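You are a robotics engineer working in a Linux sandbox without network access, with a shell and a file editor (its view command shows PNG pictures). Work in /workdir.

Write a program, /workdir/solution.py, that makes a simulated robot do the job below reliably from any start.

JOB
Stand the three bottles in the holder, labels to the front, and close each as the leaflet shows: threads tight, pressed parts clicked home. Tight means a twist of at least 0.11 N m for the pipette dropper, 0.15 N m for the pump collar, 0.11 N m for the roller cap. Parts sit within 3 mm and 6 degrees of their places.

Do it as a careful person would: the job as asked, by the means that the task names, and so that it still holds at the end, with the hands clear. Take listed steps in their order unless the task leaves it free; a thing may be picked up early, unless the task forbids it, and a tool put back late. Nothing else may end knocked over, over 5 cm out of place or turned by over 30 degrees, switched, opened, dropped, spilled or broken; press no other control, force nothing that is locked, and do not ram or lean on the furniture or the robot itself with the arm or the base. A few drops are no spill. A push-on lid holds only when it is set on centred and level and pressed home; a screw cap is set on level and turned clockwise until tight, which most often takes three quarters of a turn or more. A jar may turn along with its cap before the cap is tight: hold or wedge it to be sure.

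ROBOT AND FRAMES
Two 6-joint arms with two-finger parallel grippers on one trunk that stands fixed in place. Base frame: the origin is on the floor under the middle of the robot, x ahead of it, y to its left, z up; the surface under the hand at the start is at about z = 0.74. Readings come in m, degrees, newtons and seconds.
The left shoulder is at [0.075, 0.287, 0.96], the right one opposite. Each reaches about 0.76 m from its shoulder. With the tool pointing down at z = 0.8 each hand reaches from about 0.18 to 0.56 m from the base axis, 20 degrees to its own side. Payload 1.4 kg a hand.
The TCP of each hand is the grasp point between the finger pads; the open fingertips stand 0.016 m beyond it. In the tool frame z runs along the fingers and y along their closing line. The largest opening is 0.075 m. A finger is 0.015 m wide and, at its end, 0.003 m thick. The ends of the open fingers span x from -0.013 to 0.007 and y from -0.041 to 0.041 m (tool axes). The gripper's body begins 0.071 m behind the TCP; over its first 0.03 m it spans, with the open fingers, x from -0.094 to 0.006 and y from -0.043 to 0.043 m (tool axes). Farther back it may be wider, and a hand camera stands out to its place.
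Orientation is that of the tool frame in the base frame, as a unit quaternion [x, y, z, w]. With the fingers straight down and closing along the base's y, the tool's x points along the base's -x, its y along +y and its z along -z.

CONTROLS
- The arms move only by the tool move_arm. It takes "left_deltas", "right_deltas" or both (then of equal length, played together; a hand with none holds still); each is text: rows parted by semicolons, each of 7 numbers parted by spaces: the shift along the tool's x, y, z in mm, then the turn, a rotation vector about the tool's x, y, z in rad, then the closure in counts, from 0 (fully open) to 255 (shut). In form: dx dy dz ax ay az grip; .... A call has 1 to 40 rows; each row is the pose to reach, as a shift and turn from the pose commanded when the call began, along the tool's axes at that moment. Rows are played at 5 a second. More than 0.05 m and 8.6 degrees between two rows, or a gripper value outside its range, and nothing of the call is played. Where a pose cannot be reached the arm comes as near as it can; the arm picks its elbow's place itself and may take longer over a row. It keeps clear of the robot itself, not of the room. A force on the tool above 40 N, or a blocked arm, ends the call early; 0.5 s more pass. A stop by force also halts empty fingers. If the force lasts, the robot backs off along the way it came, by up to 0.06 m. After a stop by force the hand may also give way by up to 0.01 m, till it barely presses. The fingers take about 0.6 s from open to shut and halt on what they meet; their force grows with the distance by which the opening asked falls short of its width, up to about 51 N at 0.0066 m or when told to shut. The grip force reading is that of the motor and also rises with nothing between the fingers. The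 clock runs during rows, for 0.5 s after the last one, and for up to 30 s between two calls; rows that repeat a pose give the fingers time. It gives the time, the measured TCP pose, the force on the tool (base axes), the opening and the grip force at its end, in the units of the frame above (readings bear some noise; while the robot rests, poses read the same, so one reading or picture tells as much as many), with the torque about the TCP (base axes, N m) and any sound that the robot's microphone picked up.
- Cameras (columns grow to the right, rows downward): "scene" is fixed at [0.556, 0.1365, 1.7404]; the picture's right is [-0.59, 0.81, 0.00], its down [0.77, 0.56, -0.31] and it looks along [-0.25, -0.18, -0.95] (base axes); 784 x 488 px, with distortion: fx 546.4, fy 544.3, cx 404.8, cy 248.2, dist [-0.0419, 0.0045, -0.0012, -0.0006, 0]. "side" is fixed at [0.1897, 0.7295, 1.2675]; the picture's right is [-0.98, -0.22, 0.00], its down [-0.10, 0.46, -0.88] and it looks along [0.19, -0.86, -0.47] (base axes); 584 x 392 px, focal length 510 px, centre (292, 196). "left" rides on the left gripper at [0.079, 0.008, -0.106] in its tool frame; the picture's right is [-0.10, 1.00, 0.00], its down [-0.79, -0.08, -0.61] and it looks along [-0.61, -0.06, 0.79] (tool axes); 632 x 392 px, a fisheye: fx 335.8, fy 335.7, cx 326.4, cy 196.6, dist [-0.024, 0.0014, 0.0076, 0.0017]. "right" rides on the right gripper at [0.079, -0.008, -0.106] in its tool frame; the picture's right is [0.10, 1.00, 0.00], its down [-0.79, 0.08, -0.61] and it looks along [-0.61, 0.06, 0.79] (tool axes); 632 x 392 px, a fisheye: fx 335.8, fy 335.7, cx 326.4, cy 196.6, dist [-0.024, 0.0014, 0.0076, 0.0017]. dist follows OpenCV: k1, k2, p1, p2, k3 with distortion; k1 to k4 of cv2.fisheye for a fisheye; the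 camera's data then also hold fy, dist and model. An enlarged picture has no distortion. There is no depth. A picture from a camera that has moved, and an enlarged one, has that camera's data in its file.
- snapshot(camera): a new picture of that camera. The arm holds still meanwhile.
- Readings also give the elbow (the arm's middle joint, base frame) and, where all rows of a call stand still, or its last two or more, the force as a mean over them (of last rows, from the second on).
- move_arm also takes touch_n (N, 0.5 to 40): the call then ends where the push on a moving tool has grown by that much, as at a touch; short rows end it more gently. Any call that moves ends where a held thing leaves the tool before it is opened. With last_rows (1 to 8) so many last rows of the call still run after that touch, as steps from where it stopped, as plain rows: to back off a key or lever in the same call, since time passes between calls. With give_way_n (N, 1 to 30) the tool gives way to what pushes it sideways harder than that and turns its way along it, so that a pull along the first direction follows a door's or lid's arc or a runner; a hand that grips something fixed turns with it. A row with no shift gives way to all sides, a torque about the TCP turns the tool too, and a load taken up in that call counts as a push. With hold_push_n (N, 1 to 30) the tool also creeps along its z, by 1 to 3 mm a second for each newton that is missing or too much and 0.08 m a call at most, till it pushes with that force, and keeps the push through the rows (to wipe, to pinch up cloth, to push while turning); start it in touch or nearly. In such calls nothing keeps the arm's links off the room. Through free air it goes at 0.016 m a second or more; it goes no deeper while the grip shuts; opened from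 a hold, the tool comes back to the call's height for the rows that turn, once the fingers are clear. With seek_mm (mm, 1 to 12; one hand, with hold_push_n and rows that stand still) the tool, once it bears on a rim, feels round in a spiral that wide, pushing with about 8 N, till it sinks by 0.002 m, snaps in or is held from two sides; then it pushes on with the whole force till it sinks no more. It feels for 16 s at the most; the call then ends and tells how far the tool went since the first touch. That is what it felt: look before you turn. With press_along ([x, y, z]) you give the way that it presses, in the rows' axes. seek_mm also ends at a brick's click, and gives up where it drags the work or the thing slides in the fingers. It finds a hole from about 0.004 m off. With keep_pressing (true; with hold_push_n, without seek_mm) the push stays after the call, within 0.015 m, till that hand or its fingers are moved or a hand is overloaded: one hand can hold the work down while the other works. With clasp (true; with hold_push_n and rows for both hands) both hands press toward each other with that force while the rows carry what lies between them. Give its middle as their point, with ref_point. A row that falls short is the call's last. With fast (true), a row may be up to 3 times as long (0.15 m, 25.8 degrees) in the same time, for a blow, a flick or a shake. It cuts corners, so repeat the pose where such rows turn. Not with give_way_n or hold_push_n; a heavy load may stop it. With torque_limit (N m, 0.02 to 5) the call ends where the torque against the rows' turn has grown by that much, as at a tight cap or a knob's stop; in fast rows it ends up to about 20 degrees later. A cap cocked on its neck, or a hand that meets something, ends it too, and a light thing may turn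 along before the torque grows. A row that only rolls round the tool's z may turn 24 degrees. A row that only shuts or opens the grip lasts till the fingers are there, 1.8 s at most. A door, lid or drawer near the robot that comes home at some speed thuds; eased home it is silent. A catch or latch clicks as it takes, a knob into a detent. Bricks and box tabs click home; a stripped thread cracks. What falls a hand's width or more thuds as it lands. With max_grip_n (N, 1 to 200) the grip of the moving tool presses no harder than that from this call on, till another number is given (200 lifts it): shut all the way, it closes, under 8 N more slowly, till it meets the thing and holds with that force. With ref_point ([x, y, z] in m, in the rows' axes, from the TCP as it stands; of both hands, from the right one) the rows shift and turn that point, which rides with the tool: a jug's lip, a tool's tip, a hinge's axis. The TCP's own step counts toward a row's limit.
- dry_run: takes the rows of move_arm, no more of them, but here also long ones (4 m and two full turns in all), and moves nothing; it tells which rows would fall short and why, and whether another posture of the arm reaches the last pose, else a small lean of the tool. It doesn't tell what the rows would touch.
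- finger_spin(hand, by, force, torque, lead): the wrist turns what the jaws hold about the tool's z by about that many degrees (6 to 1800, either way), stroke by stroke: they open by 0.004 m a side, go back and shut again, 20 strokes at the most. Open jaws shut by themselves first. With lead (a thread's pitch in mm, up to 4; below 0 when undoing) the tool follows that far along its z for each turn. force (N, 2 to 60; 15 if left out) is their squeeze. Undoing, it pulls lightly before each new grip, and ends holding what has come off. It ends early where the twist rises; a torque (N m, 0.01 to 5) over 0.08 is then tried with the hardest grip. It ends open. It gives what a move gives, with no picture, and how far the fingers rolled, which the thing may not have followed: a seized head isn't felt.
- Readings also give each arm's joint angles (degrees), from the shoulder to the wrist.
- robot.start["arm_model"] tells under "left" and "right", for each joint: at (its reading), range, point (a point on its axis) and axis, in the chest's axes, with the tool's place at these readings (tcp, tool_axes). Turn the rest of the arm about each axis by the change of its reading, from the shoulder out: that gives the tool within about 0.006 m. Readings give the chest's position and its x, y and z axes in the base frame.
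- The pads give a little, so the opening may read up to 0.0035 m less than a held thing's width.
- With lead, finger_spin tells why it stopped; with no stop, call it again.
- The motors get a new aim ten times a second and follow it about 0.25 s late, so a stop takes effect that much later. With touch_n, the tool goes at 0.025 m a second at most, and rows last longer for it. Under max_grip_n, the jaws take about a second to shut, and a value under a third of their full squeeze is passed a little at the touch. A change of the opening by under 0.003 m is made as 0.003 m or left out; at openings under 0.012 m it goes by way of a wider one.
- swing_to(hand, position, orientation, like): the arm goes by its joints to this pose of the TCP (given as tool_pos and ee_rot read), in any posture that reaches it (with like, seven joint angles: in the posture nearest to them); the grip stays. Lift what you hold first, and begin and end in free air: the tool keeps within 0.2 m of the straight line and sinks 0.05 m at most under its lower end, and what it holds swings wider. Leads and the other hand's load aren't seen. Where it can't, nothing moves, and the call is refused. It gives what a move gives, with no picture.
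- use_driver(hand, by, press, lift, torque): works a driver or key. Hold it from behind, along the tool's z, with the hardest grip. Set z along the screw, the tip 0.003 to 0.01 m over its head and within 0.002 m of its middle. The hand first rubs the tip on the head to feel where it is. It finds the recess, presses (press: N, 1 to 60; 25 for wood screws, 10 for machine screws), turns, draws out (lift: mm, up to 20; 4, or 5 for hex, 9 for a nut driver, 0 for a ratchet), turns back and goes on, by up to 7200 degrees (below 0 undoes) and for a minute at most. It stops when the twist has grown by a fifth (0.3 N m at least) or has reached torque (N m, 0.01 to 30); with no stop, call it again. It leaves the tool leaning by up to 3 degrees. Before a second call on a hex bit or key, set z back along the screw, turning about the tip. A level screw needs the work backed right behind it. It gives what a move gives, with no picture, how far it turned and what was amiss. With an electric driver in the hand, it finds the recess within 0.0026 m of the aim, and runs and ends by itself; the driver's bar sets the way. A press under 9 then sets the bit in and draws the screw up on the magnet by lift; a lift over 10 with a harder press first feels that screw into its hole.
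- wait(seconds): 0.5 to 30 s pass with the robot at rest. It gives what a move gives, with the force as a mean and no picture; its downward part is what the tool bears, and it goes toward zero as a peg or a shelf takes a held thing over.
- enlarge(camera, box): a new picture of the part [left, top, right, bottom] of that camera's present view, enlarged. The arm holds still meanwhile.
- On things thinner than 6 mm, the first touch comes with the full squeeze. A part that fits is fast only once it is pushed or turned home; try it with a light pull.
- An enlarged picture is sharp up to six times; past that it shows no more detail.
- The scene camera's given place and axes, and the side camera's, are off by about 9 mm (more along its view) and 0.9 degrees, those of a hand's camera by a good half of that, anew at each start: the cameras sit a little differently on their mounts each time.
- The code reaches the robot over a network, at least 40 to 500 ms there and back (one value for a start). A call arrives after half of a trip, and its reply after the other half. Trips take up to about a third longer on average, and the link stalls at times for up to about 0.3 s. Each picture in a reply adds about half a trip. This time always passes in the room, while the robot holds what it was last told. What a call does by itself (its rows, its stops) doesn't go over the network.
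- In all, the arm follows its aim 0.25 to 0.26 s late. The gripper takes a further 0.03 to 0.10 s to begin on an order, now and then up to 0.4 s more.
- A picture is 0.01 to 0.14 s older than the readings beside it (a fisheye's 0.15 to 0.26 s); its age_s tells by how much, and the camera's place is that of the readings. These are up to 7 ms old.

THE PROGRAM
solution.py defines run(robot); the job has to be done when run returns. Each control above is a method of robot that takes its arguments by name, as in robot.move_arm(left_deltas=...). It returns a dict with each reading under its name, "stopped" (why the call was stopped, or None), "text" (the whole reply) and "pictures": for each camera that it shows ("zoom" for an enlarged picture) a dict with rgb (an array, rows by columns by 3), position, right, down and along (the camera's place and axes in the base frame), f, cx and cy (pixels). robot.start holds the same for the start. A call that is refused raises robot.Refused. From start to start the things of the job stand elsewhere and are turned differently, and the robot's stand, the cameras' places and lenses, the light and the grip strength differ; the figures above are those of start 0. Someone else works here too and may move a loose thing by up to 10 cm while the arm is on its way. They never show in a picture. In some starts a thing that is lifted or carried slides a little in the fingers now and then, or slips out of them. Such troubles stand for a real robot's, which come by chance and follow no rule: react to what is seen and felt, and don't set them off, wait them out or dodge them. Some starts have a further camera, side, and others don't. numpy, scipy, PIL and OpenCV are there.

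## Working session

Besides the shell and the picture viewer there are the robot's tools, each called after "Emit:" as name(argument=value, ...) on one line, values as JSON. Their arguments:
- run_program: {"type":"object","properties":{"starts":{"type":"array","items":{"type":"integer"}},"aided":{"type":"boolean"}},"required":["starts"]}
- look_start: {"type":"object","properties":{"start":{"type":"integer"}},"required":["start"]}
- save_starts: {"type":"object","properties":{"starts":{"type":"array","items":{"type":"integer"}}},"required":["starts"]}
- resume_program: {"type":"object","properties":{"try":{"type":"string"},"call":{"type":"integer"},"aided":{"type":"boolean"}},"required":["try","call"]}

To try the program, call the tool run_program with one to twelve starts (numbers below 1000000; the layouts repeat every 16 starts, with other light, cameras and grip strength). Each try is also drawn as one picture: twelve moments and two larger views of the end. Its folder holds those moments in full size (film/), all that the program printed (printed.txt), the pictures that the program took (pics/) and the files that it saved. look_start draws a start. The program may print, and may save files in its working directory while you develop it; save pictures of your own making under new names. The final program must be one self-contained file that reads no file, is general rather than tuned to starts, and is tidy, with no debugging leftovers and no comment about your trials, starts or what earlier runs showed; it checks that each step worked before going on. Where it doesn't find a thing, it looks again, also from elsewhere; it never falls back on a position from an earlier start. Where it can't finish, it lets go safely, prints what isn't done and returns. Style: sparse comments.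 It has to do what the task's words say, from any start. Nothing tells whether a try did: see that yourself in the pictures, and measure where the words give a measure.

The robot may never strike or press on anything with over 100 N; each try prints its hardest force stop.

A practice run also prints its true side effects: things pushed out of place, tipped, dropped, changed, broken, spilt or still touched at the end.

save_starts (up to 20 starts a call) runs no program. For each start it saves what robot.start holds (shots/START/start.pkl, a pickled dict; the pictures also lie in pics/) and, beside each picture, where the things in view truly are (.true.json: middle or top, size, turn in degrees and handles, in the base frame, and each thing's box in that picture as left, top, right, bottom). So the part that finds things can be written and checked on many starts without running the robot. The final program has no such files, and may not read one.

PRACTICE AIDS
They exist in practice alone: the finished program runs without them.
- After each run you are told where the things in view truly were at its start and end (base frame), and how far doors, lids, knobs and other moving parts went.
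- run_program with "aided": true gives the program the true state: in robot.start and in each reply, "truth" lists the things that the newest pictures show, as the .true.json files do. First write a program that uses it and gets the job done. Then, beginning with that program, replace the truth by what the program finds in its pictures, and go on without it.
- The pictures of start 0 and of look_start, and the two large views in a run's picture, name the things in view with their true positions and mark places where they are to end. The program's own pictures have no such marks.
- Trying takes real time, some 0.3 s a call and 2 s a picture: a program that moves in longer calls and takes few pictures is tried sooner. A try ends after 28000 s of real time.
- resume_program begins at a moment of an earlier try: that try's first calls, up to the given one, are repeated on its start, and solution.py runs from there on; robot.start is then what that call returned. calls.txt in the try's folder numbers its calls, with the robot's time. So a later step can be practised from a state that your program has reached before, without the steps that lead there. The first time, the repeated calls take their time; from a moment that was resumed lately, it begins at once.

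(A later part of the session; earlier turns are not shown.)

View /workdir/v/a.jpg

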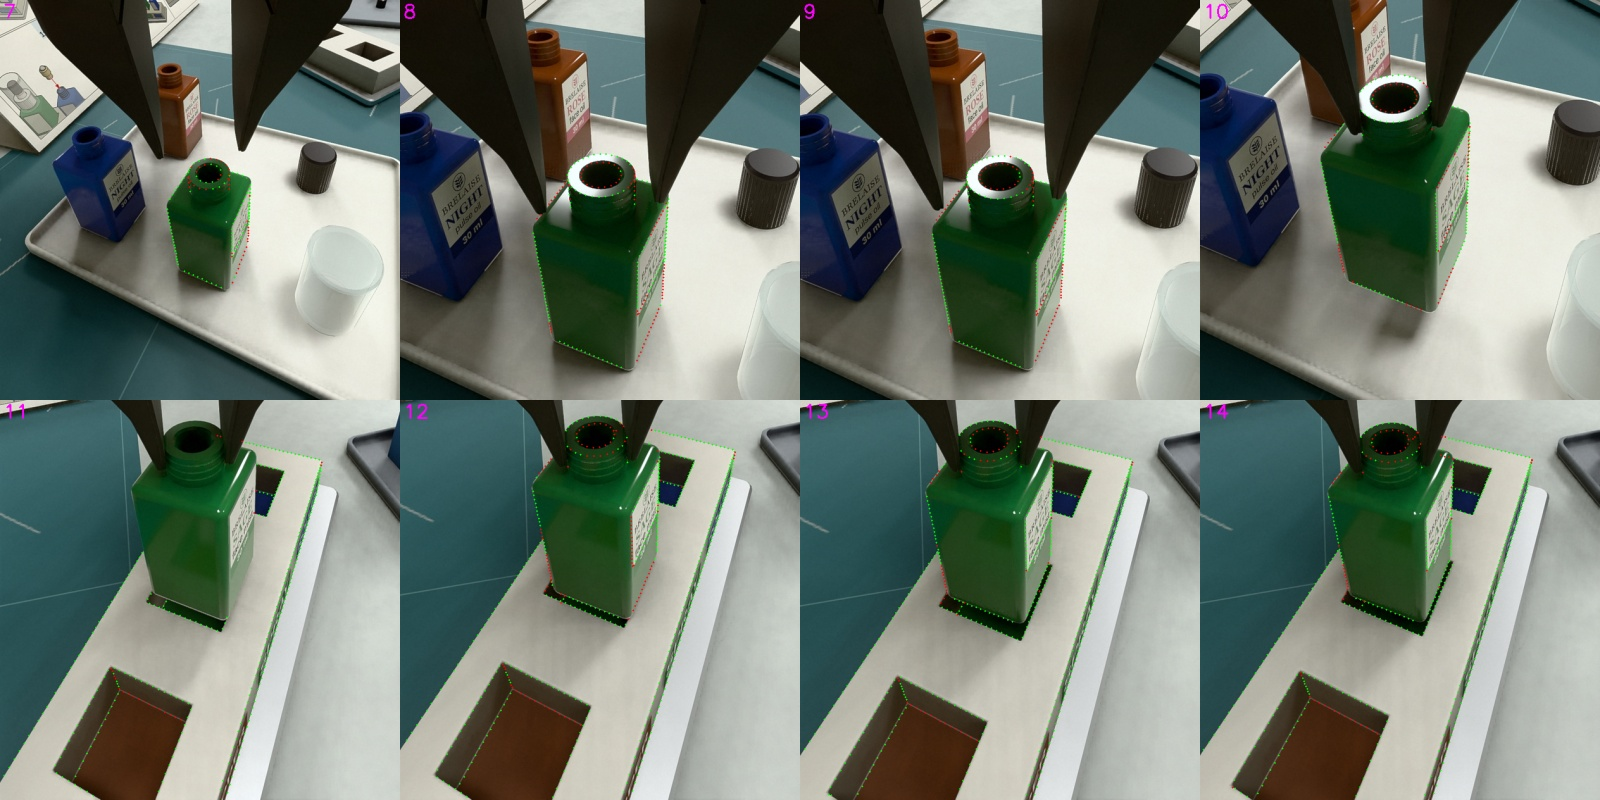

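```bash
cd /workdir && wc -l src/*.py exp/*.py tools/*.py && ls runs
```

```text
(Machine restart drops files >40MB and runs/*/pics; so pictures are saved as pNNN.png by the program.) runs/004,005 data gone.
Finger (tool frame): tip z=16, front edge x=+6, tip flat x -6..5, back edge 45deg, inner faces diverge 2.3deg toward base, thick 2.5 tip/6.5 at z-11/21 at z-50.
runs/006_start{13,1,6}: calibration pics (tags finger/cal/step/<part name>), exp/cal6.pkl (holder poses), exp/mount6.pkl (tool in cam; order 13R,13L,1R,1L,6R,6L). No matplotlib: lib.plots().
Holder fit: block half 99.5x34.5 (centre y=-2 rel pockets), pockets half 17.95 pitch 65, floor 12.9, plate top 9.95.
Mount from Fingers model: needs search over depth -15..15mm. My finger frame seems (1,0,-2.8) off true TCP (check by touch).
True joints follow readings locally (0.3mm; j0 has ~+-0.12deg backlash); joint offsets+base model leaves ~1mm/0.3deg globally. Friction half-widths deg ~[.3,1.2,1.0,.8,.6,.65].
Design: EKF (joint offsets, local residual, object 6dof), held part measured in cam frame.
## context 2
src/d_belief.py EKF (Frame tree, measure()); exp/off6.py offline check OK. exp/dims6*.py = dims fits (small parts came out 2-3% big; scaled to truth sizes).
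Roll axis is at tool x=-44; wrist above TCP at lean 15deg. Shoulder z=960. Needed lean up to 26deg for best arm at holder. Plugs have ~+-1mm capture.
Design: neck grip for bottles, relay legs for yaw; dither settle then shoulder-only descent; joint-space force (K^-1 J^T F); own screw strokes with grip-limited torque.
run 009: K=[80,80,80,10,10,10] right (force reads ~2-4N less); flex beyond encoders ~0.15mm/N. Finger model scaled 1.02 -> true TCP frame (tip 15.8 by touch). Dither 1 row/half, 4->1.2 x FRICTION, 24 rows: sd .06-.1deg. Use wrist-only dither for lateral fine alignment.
  173 src/a_base.py
  181 src/b_shapes.py
  171 src/c_vision.py
  141 src/d_belief.py
   50 src/e_things.py
  153 src/f_arm.py
   80 src/g_plan.py
   70 src/h_cell.py
  200 src/j_hands.py
   69 src/k_job.py
   36 exp/common.py
   80 exp/dev.py
   44 exp/dims6.py
   31 exp/dims6b.py
   20 exp/e2.py
   39 exp/e3.py
   32 exp/e4.py
   14 exp/e5.py
   46 exp/e6.py
    3 exp/m1.py
   37 exp/off6.py
   36 exp/planchk.py
   11 tools/build.py
   95 tools/lib.py
   11 tools/mk.py
    8 tools/show.py
 1831 total
002_start3
003_start0
004_start1
005_start0
005_start13
006_start1
006_start13
006_start6
007_start17
007_start22
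008_start22
009_start13
010_start13
```

```bash
cd /workdir && cat src/a_base.py src/b_shapes.py
```

```text
"""Stands three show bottles in their holder and closes them as the leaflet shows."""
import cv2
import numpy as np
from scipy import ndimage
from scipy.linalg import block_diag
from scipy.spatial.transform import Rotation
import pickle, time, os  #D

# Lengths are in millimetres and angles in radians; poses are 4x4 matrices.
DEG = np.pi / 180
UP = np.array([0.0, 0.0, 1.0])
TABLE = 740.0
FINGERS_DOWN = np.diag([-1.0, 1.0, -1.0])

DBG = dict(text=[], pics=[], reads=[], calls=0, npic=0, draw=[])  #D
def dbg(*a):  #D
    np.set_printoptions(precision=2, suppress=True, linewidth=200)  #D
    with open('log.txt', 'a') as f: print('[%d]' % DBG['calls'], *[('%.3f' % x if isinstance(x, (float, np.floating)) else x) for x in a], file=f)  #D
def dump(kind, x):  #D
    with open('log.pkl', 'ab') as f: pickle.dump((kind, DBG['calls'], x), f)  #D


class Failed(Exception):
    pass


# ---------------------------------------------------------------- geometry

def rot(v):
    return cv2.Rodrigues(np.asarray(v, float).reshape(3, 1))[0]


def rotvec(R):
    return Rotation.from_matrix(R[:3, :3]).as_rotvec()


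def rot_z(a):
    return rot([0, 0, a])


def pose(p=(0, 0, 0), R=None):
    T = np.eye(4)
    T[:3, 3] = p
    if R is not None:
        T[:3, :3] = R
    return T


def inv(T):
    return pose(-T[:3, :3].T @ T[:3, 3], T[:3, :3].T)


def apply(T, P):
    return np.asarray(P, float) @ T[:3, :3].T + T[:3, 3]


def shifted(T, d):
    return pose(T[:3, 3] + d, T[:3, :3])


def raised(T, h):
    return shifted(T, h * UP)


def turned(T, v, about):
    R = rot(v)
    return pose(about - R @ about, R) @ T


def between(A, B, s):
    v = rotvec(B[:3, :3] @ A[:3, :3].T)
    return pose(A[:3, 3] + s * (B[:3, 3] - A[:3, 3]), rot(s * v) @ A[:3, :3])


def twist(T):
    return np.r_[T[:3, 3], rotvec(T)]


def from_twist(x):
    return pose(x[:3], rot(x[3:]))


def adjoint(T):
    A = np.zeros((6, 6))
    A[:3, :3] = A[3:, 3:] = T[:3, :3]
    A[:3, 3:] = np.cross(T[:3, 3], T[:3, :3].T).T
    return A


def norm(v):
    return float(np.linalg.norm(v))


def unit(v):
    v = np.asarray(v, float)
    return v / np.maximum(np.linalg.norm(v, axis=-1, keepdims=True), 1e-12)


def wrap(a):
    return (a + np.pi) % (2 * np.pi) - np.pi


def bearing(v):
    return float(np.arctan2(v[1], v[0]))


def tool_pose(p, heading, lean=0.0):
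    """Fingers down, the camera looking along heading; lean swings the fingertips that way."""
    return pose(p, rot_z(heading) @ rot([0, -lean, 0]) @ FINGERS_DOWN)


# ---------------------------------------------------------------- kinematics

class Chain:
    """One arm: base yaw, three pitch joints, wrist yaw and roll, with the same signs for both arms."""

    def __init__(self, model, chest):
        live = [i for i, a in enumerate(model["axis"]) if any(a)]
        self.live = live
        self.zero = np.array([0, 0, 90, 90, 90, 0]) * DEG
        at = np.array(model["at"])[live] * DEG
        self.points = (np.array(model["point"])[live] + chest) * 1000
        self.axes = unit(np.array(model["axis"])[live])
        self.rest = pose((np.array(model["tcp"]) + chest) * 1000, np.array(model["tool_axes"]).T)
        rest, self.points, axes = self.frames(self.zero - at)
        self.rest = pose(rest[:3, 3], FINGERS_DOWN)
        self.sign = np.sign(axes.sum(1))
        self.axes = np.abs(np.round(axes))
        ends = (np.array(model["range"])[live] * DEG - self.zero[:, None]) * self.sign[:, None]
        self.low, self.high = ends.min(1), ends.max(1)
        self.base = self.points[0]

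    def joints(self, reading):
        return (np.array(reading)[self.live] * DEG - self.zero) * self.sign

    def frames(self, q):
        T, points, axes = np.eye(4), [], []
        for p, a, angle in zip(self.points, self.axes, q):
            points.append(apply(T, p))
            axes.append(T[:3, :3] @ a)
            R = rot(a * angle)
            T = T @ pose(p - R @ p, R)
        return T @ self.rest, np.array(points), np.array(axes)

    def fk(self, q):
        return self.frames(q)[0]

    def jacobian(self, q):
        T, points, axes = self.frames(q)
        return np.vstack([np.cross(axes, T[:3, 3] - points).T, axes.T])

    def ik(self, T):
        P = self.points
        wrist0 = np.array([P[5, 0], P[5, 1], P[4, 2]])
        wrist = apply(T @ inv(self.rest), wrist0) - P[0]
        yaw = bearing(wrist)
        R = rot_z(-yaw) @ T[:3, :3] @ FINGERS_DOWN
        pitch, side = np.arctan2(R[0, 2], R[2, 2]), -np.arcsin(np.clip(R[1, 2], -1, 1))
        roll = np.arctan2(R[1, 0], R[1, 1])
        d = rot_z(-yaw) @ wrist + P[0] - rot([0, pitch, 0]) @ (wrist0 - P[3]) - P[1]
        upper, fore = P[2] - P[1], P[3] - P[2]
        a, b = norm(upper), norm(fore)
        c = (d[0] ** 2 + d[2] ** 2 - a * a - b * b) / (2 * a * b)
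        if abs(c) > 1:
            return None
        bend = np.arccos(c)
        shoulder = np.arctan2(d[0], d[2]) - np.arctan2(b * np.sin(bend), a + b * c)
        elbow = bend - np.arctan2(fore[0], fore[2])
        return np.array([yaw, shoulder, elbow, pitch - shoulder - elbow, side, roll])

    def room(self, q):
        """How far the joints are from their ends and the elbow from being stretched."""
        return float(min((q - self.low).min(), (self.high - q).min(), q[2] + 62 * DEG))
# ---------------------------------------------------------------- solids
# A solid gives the points and tangents of the edges that an eye may see, and tells what lies in it.

def line_points(a, b, step, trim=0.0):
    a, b = np.asarray(a, float), np.asarray(b, float)
    length = norm(b - a)
    n = max(1, int(round(length / step)))
    s = trim + (np.arange(n) + 0.5) / n * (length - 2 * trim)
    t = (b - a) / length
    return a + s[:, None] * t, np.tile(t, (n, 1))


def stacked(pieces):
    pieces = list(pieces) or [(np.zeros((0, 3)), np.zeros((0, 3)))]
    return np.vstack([p for p, _ in pieces]), np.vstack([t for _, t in pieces])


def bounds(solid):
    """The middle and the radius of a ball round the solid."""
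    hull = solid.hull()
    middle = (hull.min(0) + hull.max(0)) / 2
    return middle, float(np.linalg.norm(hull - middle, axis=1).max())


class Lathe:
    """A solid of revolution. Its outline is (r, z) pairs, anticlockwise; a third entry marks a smooth corner."""

    def __init__(self, *outline):
        self.rz = np.array([p[:2] for p in outline], float)
        self.smooth = [len(p) > 2 for p in outline]
        d = np.roll(self.rz, -1, 0) - self.rz
        self.normals = unit(np.c_[d[:, 1], -d[:, 0]])
        self.foot = self.rz[:, 1].min() - 1
        cells = np.round((self.rz - [0, self.foot]) * 10).astype(np.int32)
        grid = np.zeros(cells.max(0)[::-1] + 10, np.uint8)
        cv2.fillPoly(grid, [cells], 1)
        self.grid = cv2.erode(grid, np.ones((5, 5), np.uint8)) > 0

    def inside(self, P):
        i = np.clip((P[..., 2] - self.foot) * 10 + 0.5, 0, self.grid.shape[0] - 1).astype(int)
        j = np.clip(np.hypot(P[..., 0], P[..., 1]) * 10 + 0.5, 0, self.grid.shape[1] - 1).astype(int)
        return self.grid[i, j]

    def edges(self, eye, step):
        out, away, toward = [], norm(eye[:2]) + 1e-9, bearing(eye)
        for i, (r, z) in enumerate(self.rz):
            if r > 0:
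                n = max(10, int(2 * np.pi * r / step))
                a = toward + (np.arange(n) + 0.5) * 2 * np.pi / n
                if self.smooth[i]:
                    facing = [nr * (away * np.cos(a - toward) - r) + nz * (eye[2] - z)
                              for nr, nz in (self.normals[i - 1], self.normals[i])]
                    a = a[facing[0] * facing[1] < 0]
                out.append((np.c_[r * np.cos(a), r * np.sin(a), z + 0 * a], np.c_[-np.sin(a), np.cos(a), 0 * a]))
            nr, nz = self.normals[i]
            r2, z2 = self.rz[(i + 1) % len(self.rz)]
            c = (nr * r - nz * (eye[2] - z)) / (nr * away) if nr > 0.1 else 2
            if abs(c) < 1 and np.hypot(r2 - r, z2 - z) > 0.5 * step:
                for a in toward + np.arccos(c) * np.array([-1, 1]):
                    out.append(line_points([r * np.cos(a), r * np.sin(a), z],
                                           [r2 * np.cos(a), r2 * np.sin(a), z2], step))
        return stacked(out)

    def hull(self):
        a = np.arange(12) * np.pi / 6
        return np.vstack([np.c_[r * np.cos(a), r * np.sin(a), z + 0 * a] for r, z in self.rz])

    def skin(self):
        rings = []
        for a, b in zip(self.rz, np.roll(self.rz, -1, 0)):
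            for r, z in np.linspace(a, b, int(norm(b - a) / 5) + 1, endpoint=False):
                t = np.linspace(0, 2 * np.pi, int(1.5 * r) + 1, endpoint=False)
                rings.append(np.c_[r * np.cos(t), r * np.sin(t), z + 0 * t])
        return np.vstack(rings)


class Box:
    """A box; with rounded edges only its outline is seen."""

    def __init__(self, low, high, radius=0.0):
        self.middle = (np.array(low, float) + high) / 2
        self.half = np.array(high, float) - self.middle - radius
        self.radius = radius

    def depth(self, P):
        d = np.abs(P - self.middle) - self.half
        if not self.radius:
            return -d.max(-1)
        return self.radius - np.linalg.norm(np.maximum(d, 0), axis=-1)

    def inside(self, P):
        return self.depth(P) > 0.1

    def edges(self, eye, step):
        out, axes = [], np.eye(3)
        for k in np.flatnonzero(self.half > 0.5):
            i, j = (k + 1) % 3, (k + 2) % 3
            for si, sj in ((1, 1), (1, -1), (-1, 1), (-1, -1)):
                if (si < 0 and not self.half[i]) or (sj < 0 and not self.half[j]):
                    continue
                p = self.middle + si * self.half[i] * axes[i] + sj * self.half[j] * axes[j]
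                if self.radius:
                    v = eye - p
                    turn = np.arccos(min(1.0, self.radius / np.hypot(v[i], v[j])))
                    a = wrap(np.arctan2(sj * v[j], si * v[i]) + np.array([-turn, turn]))
                    a = a[(a >= 0) & (a <= np.pi / 2)]
                    if not len(a):
                        continue
                    p = p + self.radius * (si * np.cos(a[0]) * axes[i] + sj * np.sin(a[0]) * axes[j])
                out.append(line_points(p - self.half[k] * axes[k], p + self.half[k] * axes[k], step, 0.4))
        return stacked(out)

    def hull(self):
        signs = np.array([[x, y, z] for x in (-1, 1) for y in (-1, 1) for z in (-1, 1)])
        return self.middle + signs * (self.half + self.radius)

    def skin(self):
        half = self.half + self.radius
        P = np.stack(np.meshgrid(*(np.linspace(-1, 1, int(h / 4) + 2) for h in half)), -1).reshape(-1, 3)
        return self.middle + P[np.abs(P).max(1) == 1] * half


class Union:
    """Solids, each at a pose of its own if one is given, less some box-shaped hollows."""

    def __init__(self, *members, hollows=()):
        self.members = [m if isinstance(m, tuple) else (m, np.eye(4)) for m in members]
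        self.hollows = hollows

    def inside(self, P):
        hit = np.zeros(P.shape[:-1], bool)
        for solid, T in self.members:
            hit |= solid.inside(apply(inv(T), P))
        for hollow in self.hollows:
            hit &= hollow.depth(P) < -0.1
        return hit

    def edges(self, eye, step):
        out = [hollow.edges(eye, step) for hollow in self.hollows]
        for solid, T in self.members:
            P, t = solid.edges(apply(inv(T), eye), step)
            out.append((apply(T, P), t @ T[:3, :3].T))
        return stacked(out)

    def hull(self):
        return np.vstack([apply(T, solid.hull()) for solid, T in self.members])

    def skin(self):
        return np.vstack([apply(T, solid.skin()) for solid, T in self.members])


class Fingers:
    """Both fingers in the tool's frame, at an opening."""

    # Corners of one finger, with y counted from its tip's inner face.
    OUTER = np.array([[6.12, 3.11, 14.28], [6.12, 7.82, -12.04], [6.12, 24.03, -51.0]])
    BACK = np.array([[-13.46, -0.1, 6.12], [-47.12, 1.96, -30.6]])
    TIP = np.array([[6.12, 0.0, 15.81], [6.12, 2.55, 15.81]])

    def __init__(self, width, margin=0.0):
        self.margin = margin
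        self.width = 1.02 * width

    def inside(self, P):
        x, y, z = P[..., 0], np.abs(P[..., 1]) - self.width / 2, P[..., 2]
        outer = np.interp(z, self.OUTER[::-1, 2], self.OUTER[::-1, 1])
        inner = np.interp(z, self.BACK[::-1, 2], self.BACK[::-1, 1])
        back = np.interp(z, [-55, -30, 16], [-94, -48, -6])
        m = self.margin - 0.3
        finger = (y > inner - min(m, 0.1)) & (y < outer + m) & (x > back - 1.4 * m) & (z < self.TIP[0, 2] + m)
        body = (z < -60 + m) & (x > -94 - m) & (np.abs(P[..., 1]) < np.maximum(43, self.width / 2 + 22) + m)
        return (finger | body) & (x < self.OUTER[0, 0] + m)

    def edges(self, eye, step):
        lines = [self.OUTER[:2], self.OUTER[1:], self.BACK, self.TIP]
        gap = np.array([0, self.width / 2, 0])
        return stacked(line_points((a + gap) * [1, s, 1], (b + gap) * [1, s, 1], step * share, trim)
                       for (a, b), share, trim in zip(lines, (1, 1.5, 2, 0.15), (2, 3, 2, 0.7)) for s in (-1, 1))

    def hull(self):
        return Box([-46, -self.width / 2 - 24, -50], [6, self.width / 2 + 24, 16]).hull()
```

```bash
cd /workdir && cat src/c_vision.py src/d_belief.py src/e_things.py
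```

```text
# ---------------------------------------------------------------- seeing

RAY_STEPS = np.cumsum(0.4 * 1.075 ** np.arange(48))


class Fit:
    """A pose in the camera's frame, what the picture tells of it, and the share of its edges that were found."""

    def __init__(self, T, info, support, count):
        self.T, self.info, self.support, self.count = T, info, support, count


class View:
    """An undistorted picture. Poses that its methods take are in the camera's frame."""

    def __init__(self, picture):
        self.rgb = np.asarray(picture["rgb"], np.float32)
        self.f = float(picture["f"])
        self.centre = np.array([picture["cx"], picture["cy"]], float) - 0.5
        self.size = np.array(self.rgb.shape[1::-1])
        self.camera = camera_pose(picture)
        self.maps = {}
        soft = cv2.GaussianBlur(self.rgb, (0, 0), 1.0)
        self.soft = soft
        self.gx = cv2.Sobel(soft, cv2.CV_32F, 1, 0, scale=0.125)
        self.gy = cv2.Sobel(soft, cv2.CV_32F, 0, 1, scale=0.125)
        slope = np.sqrt((self.gx ** 2 + self.gy ** 2).sum(2))
        self.grain = max(0.35, float(np.percentile(slope[::4, ::4], 40)))

    def project(self, P):
        return P[..., :2] / np.maximum(P[..., 2:], 1.0) * self.f + self.centre

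    def rays(self, uv):
        uv = (np.asarray(uv, float) - self.centre) / self.f
        return np.concatenate([uv, np.ones_like(uv[..., :1])], -1)

    def on_level(self, uv, z):
        d = self.rays(uv) @ self.camera[:3, :3].T
        return self.camera[:3, 3] + d * (z - self.camera[2, 3]) / np.minimum(d[..., 2:], -1e-6)

    def shows(self, uv, border=4):
        return ((uv > border) & (uv < self.size - 1 - border)).all(-1)

    def sample(self, image, uv):
        uv = np.asarray(uv, np.float32)
        flat = uv.reshape(len(uv), -1, 2)
        got = cv2.remap(image, flat[..., 0], flat[..., 1], cv2.INTER_LINEAR, borderMode=cv2.BORDER_REPLICATE)
        return got.reshape(uv.shape[:-1] + image.shape[2:])

    def hidden(self, P, blockers):
        hit = np.zeros(len(P), bool)
        for solid, T in blockers:
            middle, radius = bounds(solid)
            near = (np.linalg.norm(np.cross(unit(P), apply(T, middle)), axis=1) < radius) & ~hit
            path = P[near, None] - unit(P[near])[:, None] * RAY_STEPS[:, None]
            hit[near] = solid.inside(apply(inv(T), path)).any(1)
        return hit

    def visible_edges(self, solid, T, blockers=(), gap=5.0):
        P, t = solid.edges(inv(T)[:3, 3], gap * norm(T[:3, 3]) / self.f)
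        Q = apply(T, P)
        keep = self.shows(self.project(Q)) & (Q[:, 2] > 20)
        keep &= np.linalg.norm(np.cross(unit(Q), t @ T[:3, :3].T), axis=1) > 0.25
        keep[keep] = ~self.hidden(Q[keep], [(solid, T), *blockers])
        return P[keep], t[keep]

    def outline(self, P, t, T):
        Q = apply(T, P)
        uv = self.project(Q)
        along = unit(self.project(Q + 0.05 * t @ T[:3, :3].T) - uv)
        return Q, uv, np.c_[-along[:, 1], along[:, 0]]

    def nearest_edges(self, uv, n, reach):
        """Along each normal: the offset of the likeliest edge, and how clear that edge is."""
        s = np.arange(-reach - 1, reach + 1.01, 0.5)
        at = uv[:, None] + s[:, None] * n[:, None]
        side = np.c_[n[:, 1], -n[:, 0]][:, None]
        gx = sum(self.sample(self.gx, at + k * side) for k in (-1.5, 0, 1.5)) / 3
        gy = sum(self.sample(self.gy, at + k * side) for k in (-1.5, 0, 1.5)) / 3
        nx, ny = n[:, 0, None, None], n[:, 1, None, None]
        across = np.linalg.norm(gx * nx + gy * ny, axis=2)
        askew = np.linalg.norm(gy * nx - gx * ny, axis=2)
        a, b, c = across[:, :-4], across[:, 2:-2], across[:, 4:]
        peak = (b >= across[:, 1:-3]) & (b > across[:, 3:-1]) & (askew[:, 2:-2] < 0.5 * b)
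        clear = np.where(peak, b ** 2 / (b ** 2 + (3 * self.grain) ** 2), 0)
        best = (clear * b ** 0.25 * np.exp(-0.7 * (s[2:-2] / reach) ** 2)).argmax(1)
        rows = np.arange(len(uv))
        a, b, c = a[rows, best], b[rows, best], c[rows, best]
        shift = np.clip(0.5 * (c - a) / np.maximum(2 * b - a - c, 1e-6), -0.6, 0.6)
        return s[2:-2][best] + shift, clear[rows, best]

    def refine(self, solid, T, prior, mean=None, blockers=(), reach=6.0, gap=4.0):
        """Moves the solid until its edges lie on those of the picture."""
        mean = T if mean is None else mean
        info, support, P = np.zeros((6, 6)), 0.0, ()
        for k, r in enumerate(np.r_[np.geomspace(reach, 2.0, 6), 2.0]):
            if k % 3 == 0:
                P, t = self.visible_edges(solid, T, blockers, gap)
            if len(P) < 8:
                return Fit(T, np.zeros((6, 6)), 0.0, 0)
            Q, uv, n = self.outline(P, t, T)
            off, clear = self.nearest_edges(uv, n, r)
            g = np.c_[n, -(n * Q[:, :2]).sum(1) / Q[:, 2]] * self.f / Q[:, 2:] @ T[:3, :3]
            J = np.c_[g, np.cross(P, g)]
            pull, x = twist(inv(T) @ mean), np.zeros(6)
            for scale in (r / 2, r / 3, r / 4):
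                w = clear / (1 + ((off - J @ x) / scale) ** 2) ** 2 * min(1.0, 40 / len(P)) / (0.15 * r) ** 2
                info = J.T @ (w[:, None] * J)
                x = np.linalg.solve(info + prior, J.T @ (w * off) + prior @ pull)
            T = T @ from_twist(x)
            support = float((clear * np.exp(-0.5 * ((off - J @ x) / 0.8) ** 2)).mean())
        self.last = (uv, n, off, clear)  #D
        return Fit(T, info, support, len(P))

    def edge_maps(self, slack):
        """For each of twelve directions: how clear an edge lies within slack pixels."""
        if slack not in self.maps:
            xx, xy, yy = (self.gx ** 2).sum(2), (self.gx * self.gy).sum(2), (self.gy ** 2).sum(2)
            total = xx + yy + 1e-6
            clear = total / (total + (4 * self.grain) ** 2 + 0.5 * cv2.GaussianBlur(total, (0, 0), 2.5))
            disc = cv2.getStructuringElement(cv2.MORPH_ELLIPSE, (2 * slack + 1,) * 2)
            maps = []
            for a in np.arange(12) * np.pi / 12:
                c, s = np.float32(np.cos(a)), np.float32(np.sin(a))
                share = np.square(np.square(np.square((xx * c * c + 2 * xy * c * s + yy * s * s) / total)))
                m = cv2.GaussianBlur(cv2.dilate(clear * share, disc), (0, 0), 0.5 * slack + 0.3)
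                m[[0, -1]] = m[:, [0, -1]] = 0.15
                maps.append(m)
            self.maps[slack] = np.array(maps)
        return self.maps[slack]

    def match(self, solid, T, shifts, slack, blockers=(), most=120):
        """How well the solid's edges agree with the picture for each of many shifts of it."""
        P, t = self.visible_edges(solid, T, blockers, 4.0)
        if len(P) < 8:
            return np.zeros(len(shifts))
        some = np.unique(np.linspace(0, len(P) - 1, most).astype(int))
        Q, _, n = self.outline(P[some], t[some], T)
        which = np.round(np.arctan2(n[:, 1], n[:, 0]) * 12 / np.pi).astype(int) % 12
        uv = np.clip(self.project(Q + shifts[:, None]) + 0.5, 0, self.size - 1).astype(int)
        return self.edge_maps(slack)[which, uv[..., 1], uv[..., 0]].mean(1)

    def search(self, solid, T, cov, blockers=(), tries=3):
        """Fits the solid at the places that match best among those that the covariance allows."""
        middle, radius = bounds(solid)
        centre = apply(T, middle)
        ray, pixel = unit(centre), centre[2] / self.f
        side = unit(np.cross([0, 1, 0], ray))
        axes = np.array([side, np.cross(ray, side), ray])
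        A = axes @ T[:3, :3] @ adjoint(pose(-middle))[:3]
        S = A @ cov @ A.T
        slope = np.linalg.solve(S[:2, :2], S[:2, 2])
        within = 3.5 * np.sqrt(np.diag(S)[:2]) + 2.0
        slack = int(np.clip(round(within.max() / pixel / 25), 1, 4))
        step = max(1.5 * slack * pixel, within.max() / 30)
        deep = step * norm(centre) / radius
        grid = np.stack(np.meshgrid(*(np.arange(-int(w / s), int(w / s) + 1) * s for w, s in (
            (within[0], step), (within[1], step), (3 * np.sqrt(S[2, 2] - slope @ S[:2, 2]), deep)))), -1)
        grid[..., 2] += grid[..., :2] @ slope
        shifts = grid.reshape(-1, 3) @ axes
        score = self.match(solid, T, shifts, slack, blockers).reshape(grid.shape[:3])
        tops = np.flatnonzero((score == ndimage.maximum_filter(score, 3)) & (score >= 0.85 * score.max()))
        tops = tops[np.argsort(-score.ravel()[tops])[:tries]]
        prior = np.linalg.inv(2 * cov)
        fits = [self.refine(solid, shifted(T, shifts[i]), prior, T, blockers, 4.0 + slack) for i in tops]
        return max(fits, key=lambda fit: fit.support)


def camera_pose(picture):
    axes = np.array([picture["right"], picture["down"], picture["along"]], float).T
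    return pose(np.array(picture["position"], float) * 1000, Rotation.from_matrix(axes).as_matrix())
# ---------------------------------------------------------------- keeping track

def doubt(xy, z, tilt, yaw):
    """The covariance of a pose in its own frame, from millimetres and degrees."""
    return np.diag(np.array([xy, xy, z, tilt * DEG, tilt * DEG, yaw * DEG]) ** 2)


class Belief:
    """One Kalman filter over the poses of the arms, their cameras and the things."""

    def __init__(self):
        self.frames = []
        self.cov = np.zeros((0, 0))
        self.room = Frame(self, None, np.eye(4), np.zeros((6, 6)))

    def add(self, frame, cov):
        self.frames.append(frame)
        self.cov = block_diag(self.cov, cov)
        return slice(len(self.cov) - len(cov), len(self.cov))

    def relative(self, a, b):
        """The pose of b in a, its derivative by the state, and its covariance."""
        T = b.pose()
        H = adjoint(inv(T)) @ (b.jacobian() - a.jacobian())
        return inv(a.pose()) @ T, H, H @ self.cov @ H.T

    def update(self, H, info, pull):
        gain = self.cov @ H.T @ np.linalg.inv(np.eye(len(H)) + info @ H @ self.cov @ H.T)
        self.cov = self.cov - gain @ info @ H @ self.cov
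        self.cov = (self.cov + self.cov.T) / 2
        step = gain @ pull
        for frame in self.frames:
            frame.correct(step[frame.at])

    def assume(self, H, residual, sigma):
        info = np.diag(1 / np.square(sigma))
        self.update(H, info, info @ residual)


class Frame:
    """An uncertain pose that rides on a parent."""

    def __init__(self, belief, parent, local, cov):
        self.belief, self.parent, self.local = belief, parent, local
        self.at = belief.add(self, cov)

    def pose(self):
        return self.local if self.parent is None else self.parent.pose() @ self.local

    def place(self):
        return self.pose()[:3, 3]

    def jacobian(self):
        J = np.zeros((6, len(self.belief.cov))) if self.parent is None else self.parent.jacobian()
        J[:, self.at] += adjoint(self.pose())
        return J

    def correct(self, step):
        self.local = self.local @ from_twist(step)

    def loosen(self, cov):
        self.belief.cov[self.at, self.at] += cov

    def put(self, parent, local, cov):
        self.parent, self.local = parent, local
        self.belief.cov[self.at] = self.belief.cov[:, self.at] = 0
        self.loosen(cov)

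    def attach(self, parent):
        """Changes the parent and keeps all that is known."""
        self.local, H, _ = self.belief.relative(parent, self)
        self.parent = parent
        A = np.eye(len(self.belief.cov))
        A[self.at] = H
        self.belief.cov = A @ self.belief.cov @ A.T


class Joints(Frame):
    """An arm's end. Each joint is read off by a lasting error and by one that wanders as the arm moves."""

    LASTING = np.array([1.2, 1.2, 1.2, 2.0, 2.0, 2.0]) * DEG
    WANDERING = np.array([0.13, 0.12, 0.12, 0.3, 0.45, 0.3]) * DEG

    def __init__(self, belief, chain, q):
        self.chain, self.q, self.errors = chain, q, np.zeros(12)
        self.foot = Frame(belief, belief.room, pose(chain.base), doubt(2, 3, 0.3, 0.3))
        super().__init__(belief, self.foot, None, np.diag(np.r_[self.LASTING, self.WANDERING] ** 2))

    def origin(self):
        return self.foot.pose() @ pose(-self.chain.base)

    def offsets(self):
        return self.errors[:6] + self.errors[6:]

    def pose(self):
        return self.origin() @ self.chain.fk(self.q + self.offsets())

    def jacobian(self):
        _, points, axes = self.chain.frames(self.q + self.offsets())
        J = self.foot.jacobian()
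        J[:, self.at] = np.tile(adjoint(self.origin()) @ np.c_[np.cross(points, axes), axes].T, 2)
        return J

    def correct(self, step):
        self.errors = self.errors + step

    def moved_to(self, q, jolt=0.0):
        keep = np.exp(-norm(q - self.q) / 0.7 - jolt)
        loose, cov = slice(self.at.start + 6, self.at.stop), self.belief.cov
        cov[loose] *= keep
        cov[:, loose] *= keep
        cov[loose, loose] += np.diag((1 - keep ** 2) * self.WANDERING ** 2)
        self.errors[6:] *= keep
        self.q = q


def measure(view, camera, frame, solid, blockers=(), least=0.5):
    """Looks for the solid where the frame is thought to be and, if it is there, corrects the belief."""
    belief = frame.belief
    T, H, cov = belief.relative(camera, frame)
    cov = cov + doubt(0.1, 0.1, 0.1, 0.1)
    middle, radius = bounds(solid)
    centre = apply(T, middle)
    if centre[2] < 30 or not view.shows(view.project(centre), -radius * view.f / centre[2] / 2):
        return None
    fit = view.search(solid, T, cov, blockers)
    ray, pixel = unit(centre) @ T[:3, :3], centre[2] / view.f
    floor = doubt(0.2 * pixel, 0.2 * pixel, *[np.hypot(0.25 * pixel / radius / DEG, 0.08)] * 2)
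    floor[:3, :3] += np.outer(ray, ray) * (norm(centre) * (0.25 * pixel / radius + 0.0008)) ** 2
    A, prior = adjoint(pose(middle)), np.linalg.inv(cov)
    soften = np.linalg.inv(np.eye(6) + fit.info @ A @ floor @ A.T)
    info, pull = soften @ fit.info, soften @ (fit.info + prior / 2) @ twist(inv(T) @ fit.T)
    step = np.linalg.solve(prior + info, pull)
    surprise = np.sqrt(step @ prior @ step)
    good = fit.support >= least and fit.count >= 15 and surprise < 7
    dbg('  fit', getattr(frame, 'name', 'fingers'), 'ok' if good else 'NO', 'sup %.2f n %d surprise %.1f' % (fit.support, fit.count, surprise), np.r_[step[:3], step[3:] / DEG])  #D
    DBG['draw'].append((solid, fit.T, good, blockers))  #D
    if not good:
        return None
    belief.update(H, info, pull)
    return fit
# ---------------------------------------------------------------- the things

TRAY_FLOOR = TABLE + 4
POCKET_FLOOR, HOLDER_TOP, POCKET_PITCH = 12.9, 36.0, 65.0
RACK_TOP, PUMP_HOLE = 64.0, 36.0
SHOULDER, NECK_TOP = 62.4, 74.2


def bottle_shape(neck):
    return Union(Box([-17, -17, 0], [17, 17, SHOULDER], 3.2),
                 Lathe((6, SHOULDER - 1), (neck, SHOULDER - 1), (neck, NECK_TOP), (6, NECK_TOP)),
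                 Box([-13.22, -17.15, 30.4], [13.22, -17.15, 58.2]))


def dome(r, z):
    return [(r * np.cos(a), z + r * np.sin(a), SMOOTH) for a in (0.4, 0.62, 0.85, 1.1, 1.35)] + [(0, z + r)]


SMOOTH = "smooth"
SHAPES = {
    "holder": Union(Box([-99.45, -36.45, 9.95], [99.45, 32.45, HOLDER_TOP]),
                    hollows=[Box([x - 17.95, -17.95, POCKET_FLOOR], [x + 17.95, 17.95, HOLDER_TOP])
                             for x in (-POCKET_PITCH, 0, POCKET_PITCH)]),
    "rack": Union(Box([-62, -17.9, 0], [62, 17.9, RACK_TOP])),
    "brown bottle": bottle_shape(9.0),
    "green bottle": bottle_shape(10.0),
    "blue bottle": bottle_shape(8.0),
    "wiper": Lathe((3.66, 0), (4.95, 0), (5.66, 1.0), (5.66, 8.3), (8.5, 8.3), (8.5, 13.25), (5.67, 13.25), (3.66, 11.25)),
    "dropper": Lathe((0, 0), (1.26, 0), (3.05, 10, SMOOTH), (3.05, 67.8), (9.3, 67.8), (9.3, 53.2), (12.7, 53.2),
                     (12.7, 70.8), (7.4, 70.8), (7.8, 88, SMOOTH), (6.6, 95, SMOOTH), (3.3, 99), (0, 99)),
    "pump": Lathe((0, -58), (1.5, -58), (1.5, -20), (4, -20), (4, 0), (10, 0), (10, 2.6), (6.63, 2.6), (6.63, 12.05),
                  (5.62, 13.05), (2.25, 13.05), (2.25, 20.6), (1.75, 21.1), (0, 21.1)),
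    "collar": Lathe((11, 0), (13.1, 0), (13.1, 14.3), (7.17, 14.3), (7.17, 12), (11, 12)),
    "button": Lathe((0, 0), (7.05, 0), (7.05, 12.9), (6.07, 13.9), (0, 13.9)),
    "cover": Lathe((0, 0), (16.6, 0), (16.6, 46.8), (0, 46.8)),
    "ball": Lathe((0, 0), (5.0, 0), (5.72, 1.0), (5.72, 8.28), (7.5, 8.28), (7.5, 16.57), (6.0, 18.07), (4.62, 18.07),
                  *dome(4.72, 17.4)),
    "cap": Lathe((0, 0), (12, 0), (12, 29.55), (10.5, 31.05), (0, 31.05)),
}


class Thing(Frame):
    def __init__(self, belief, name):
        super().__init__(belief, belief.room, np.eye(4), np.zeros((6, 6)))
        self.name, self.solid = name, SHAPES[name]
        self.skin = self.solid.skin()
        self.known = False

    def rides_on(self, frame):
        return self.parent is frame or (isinstance(self.parent, Thing) and self.parent.rides_on(frame))
```

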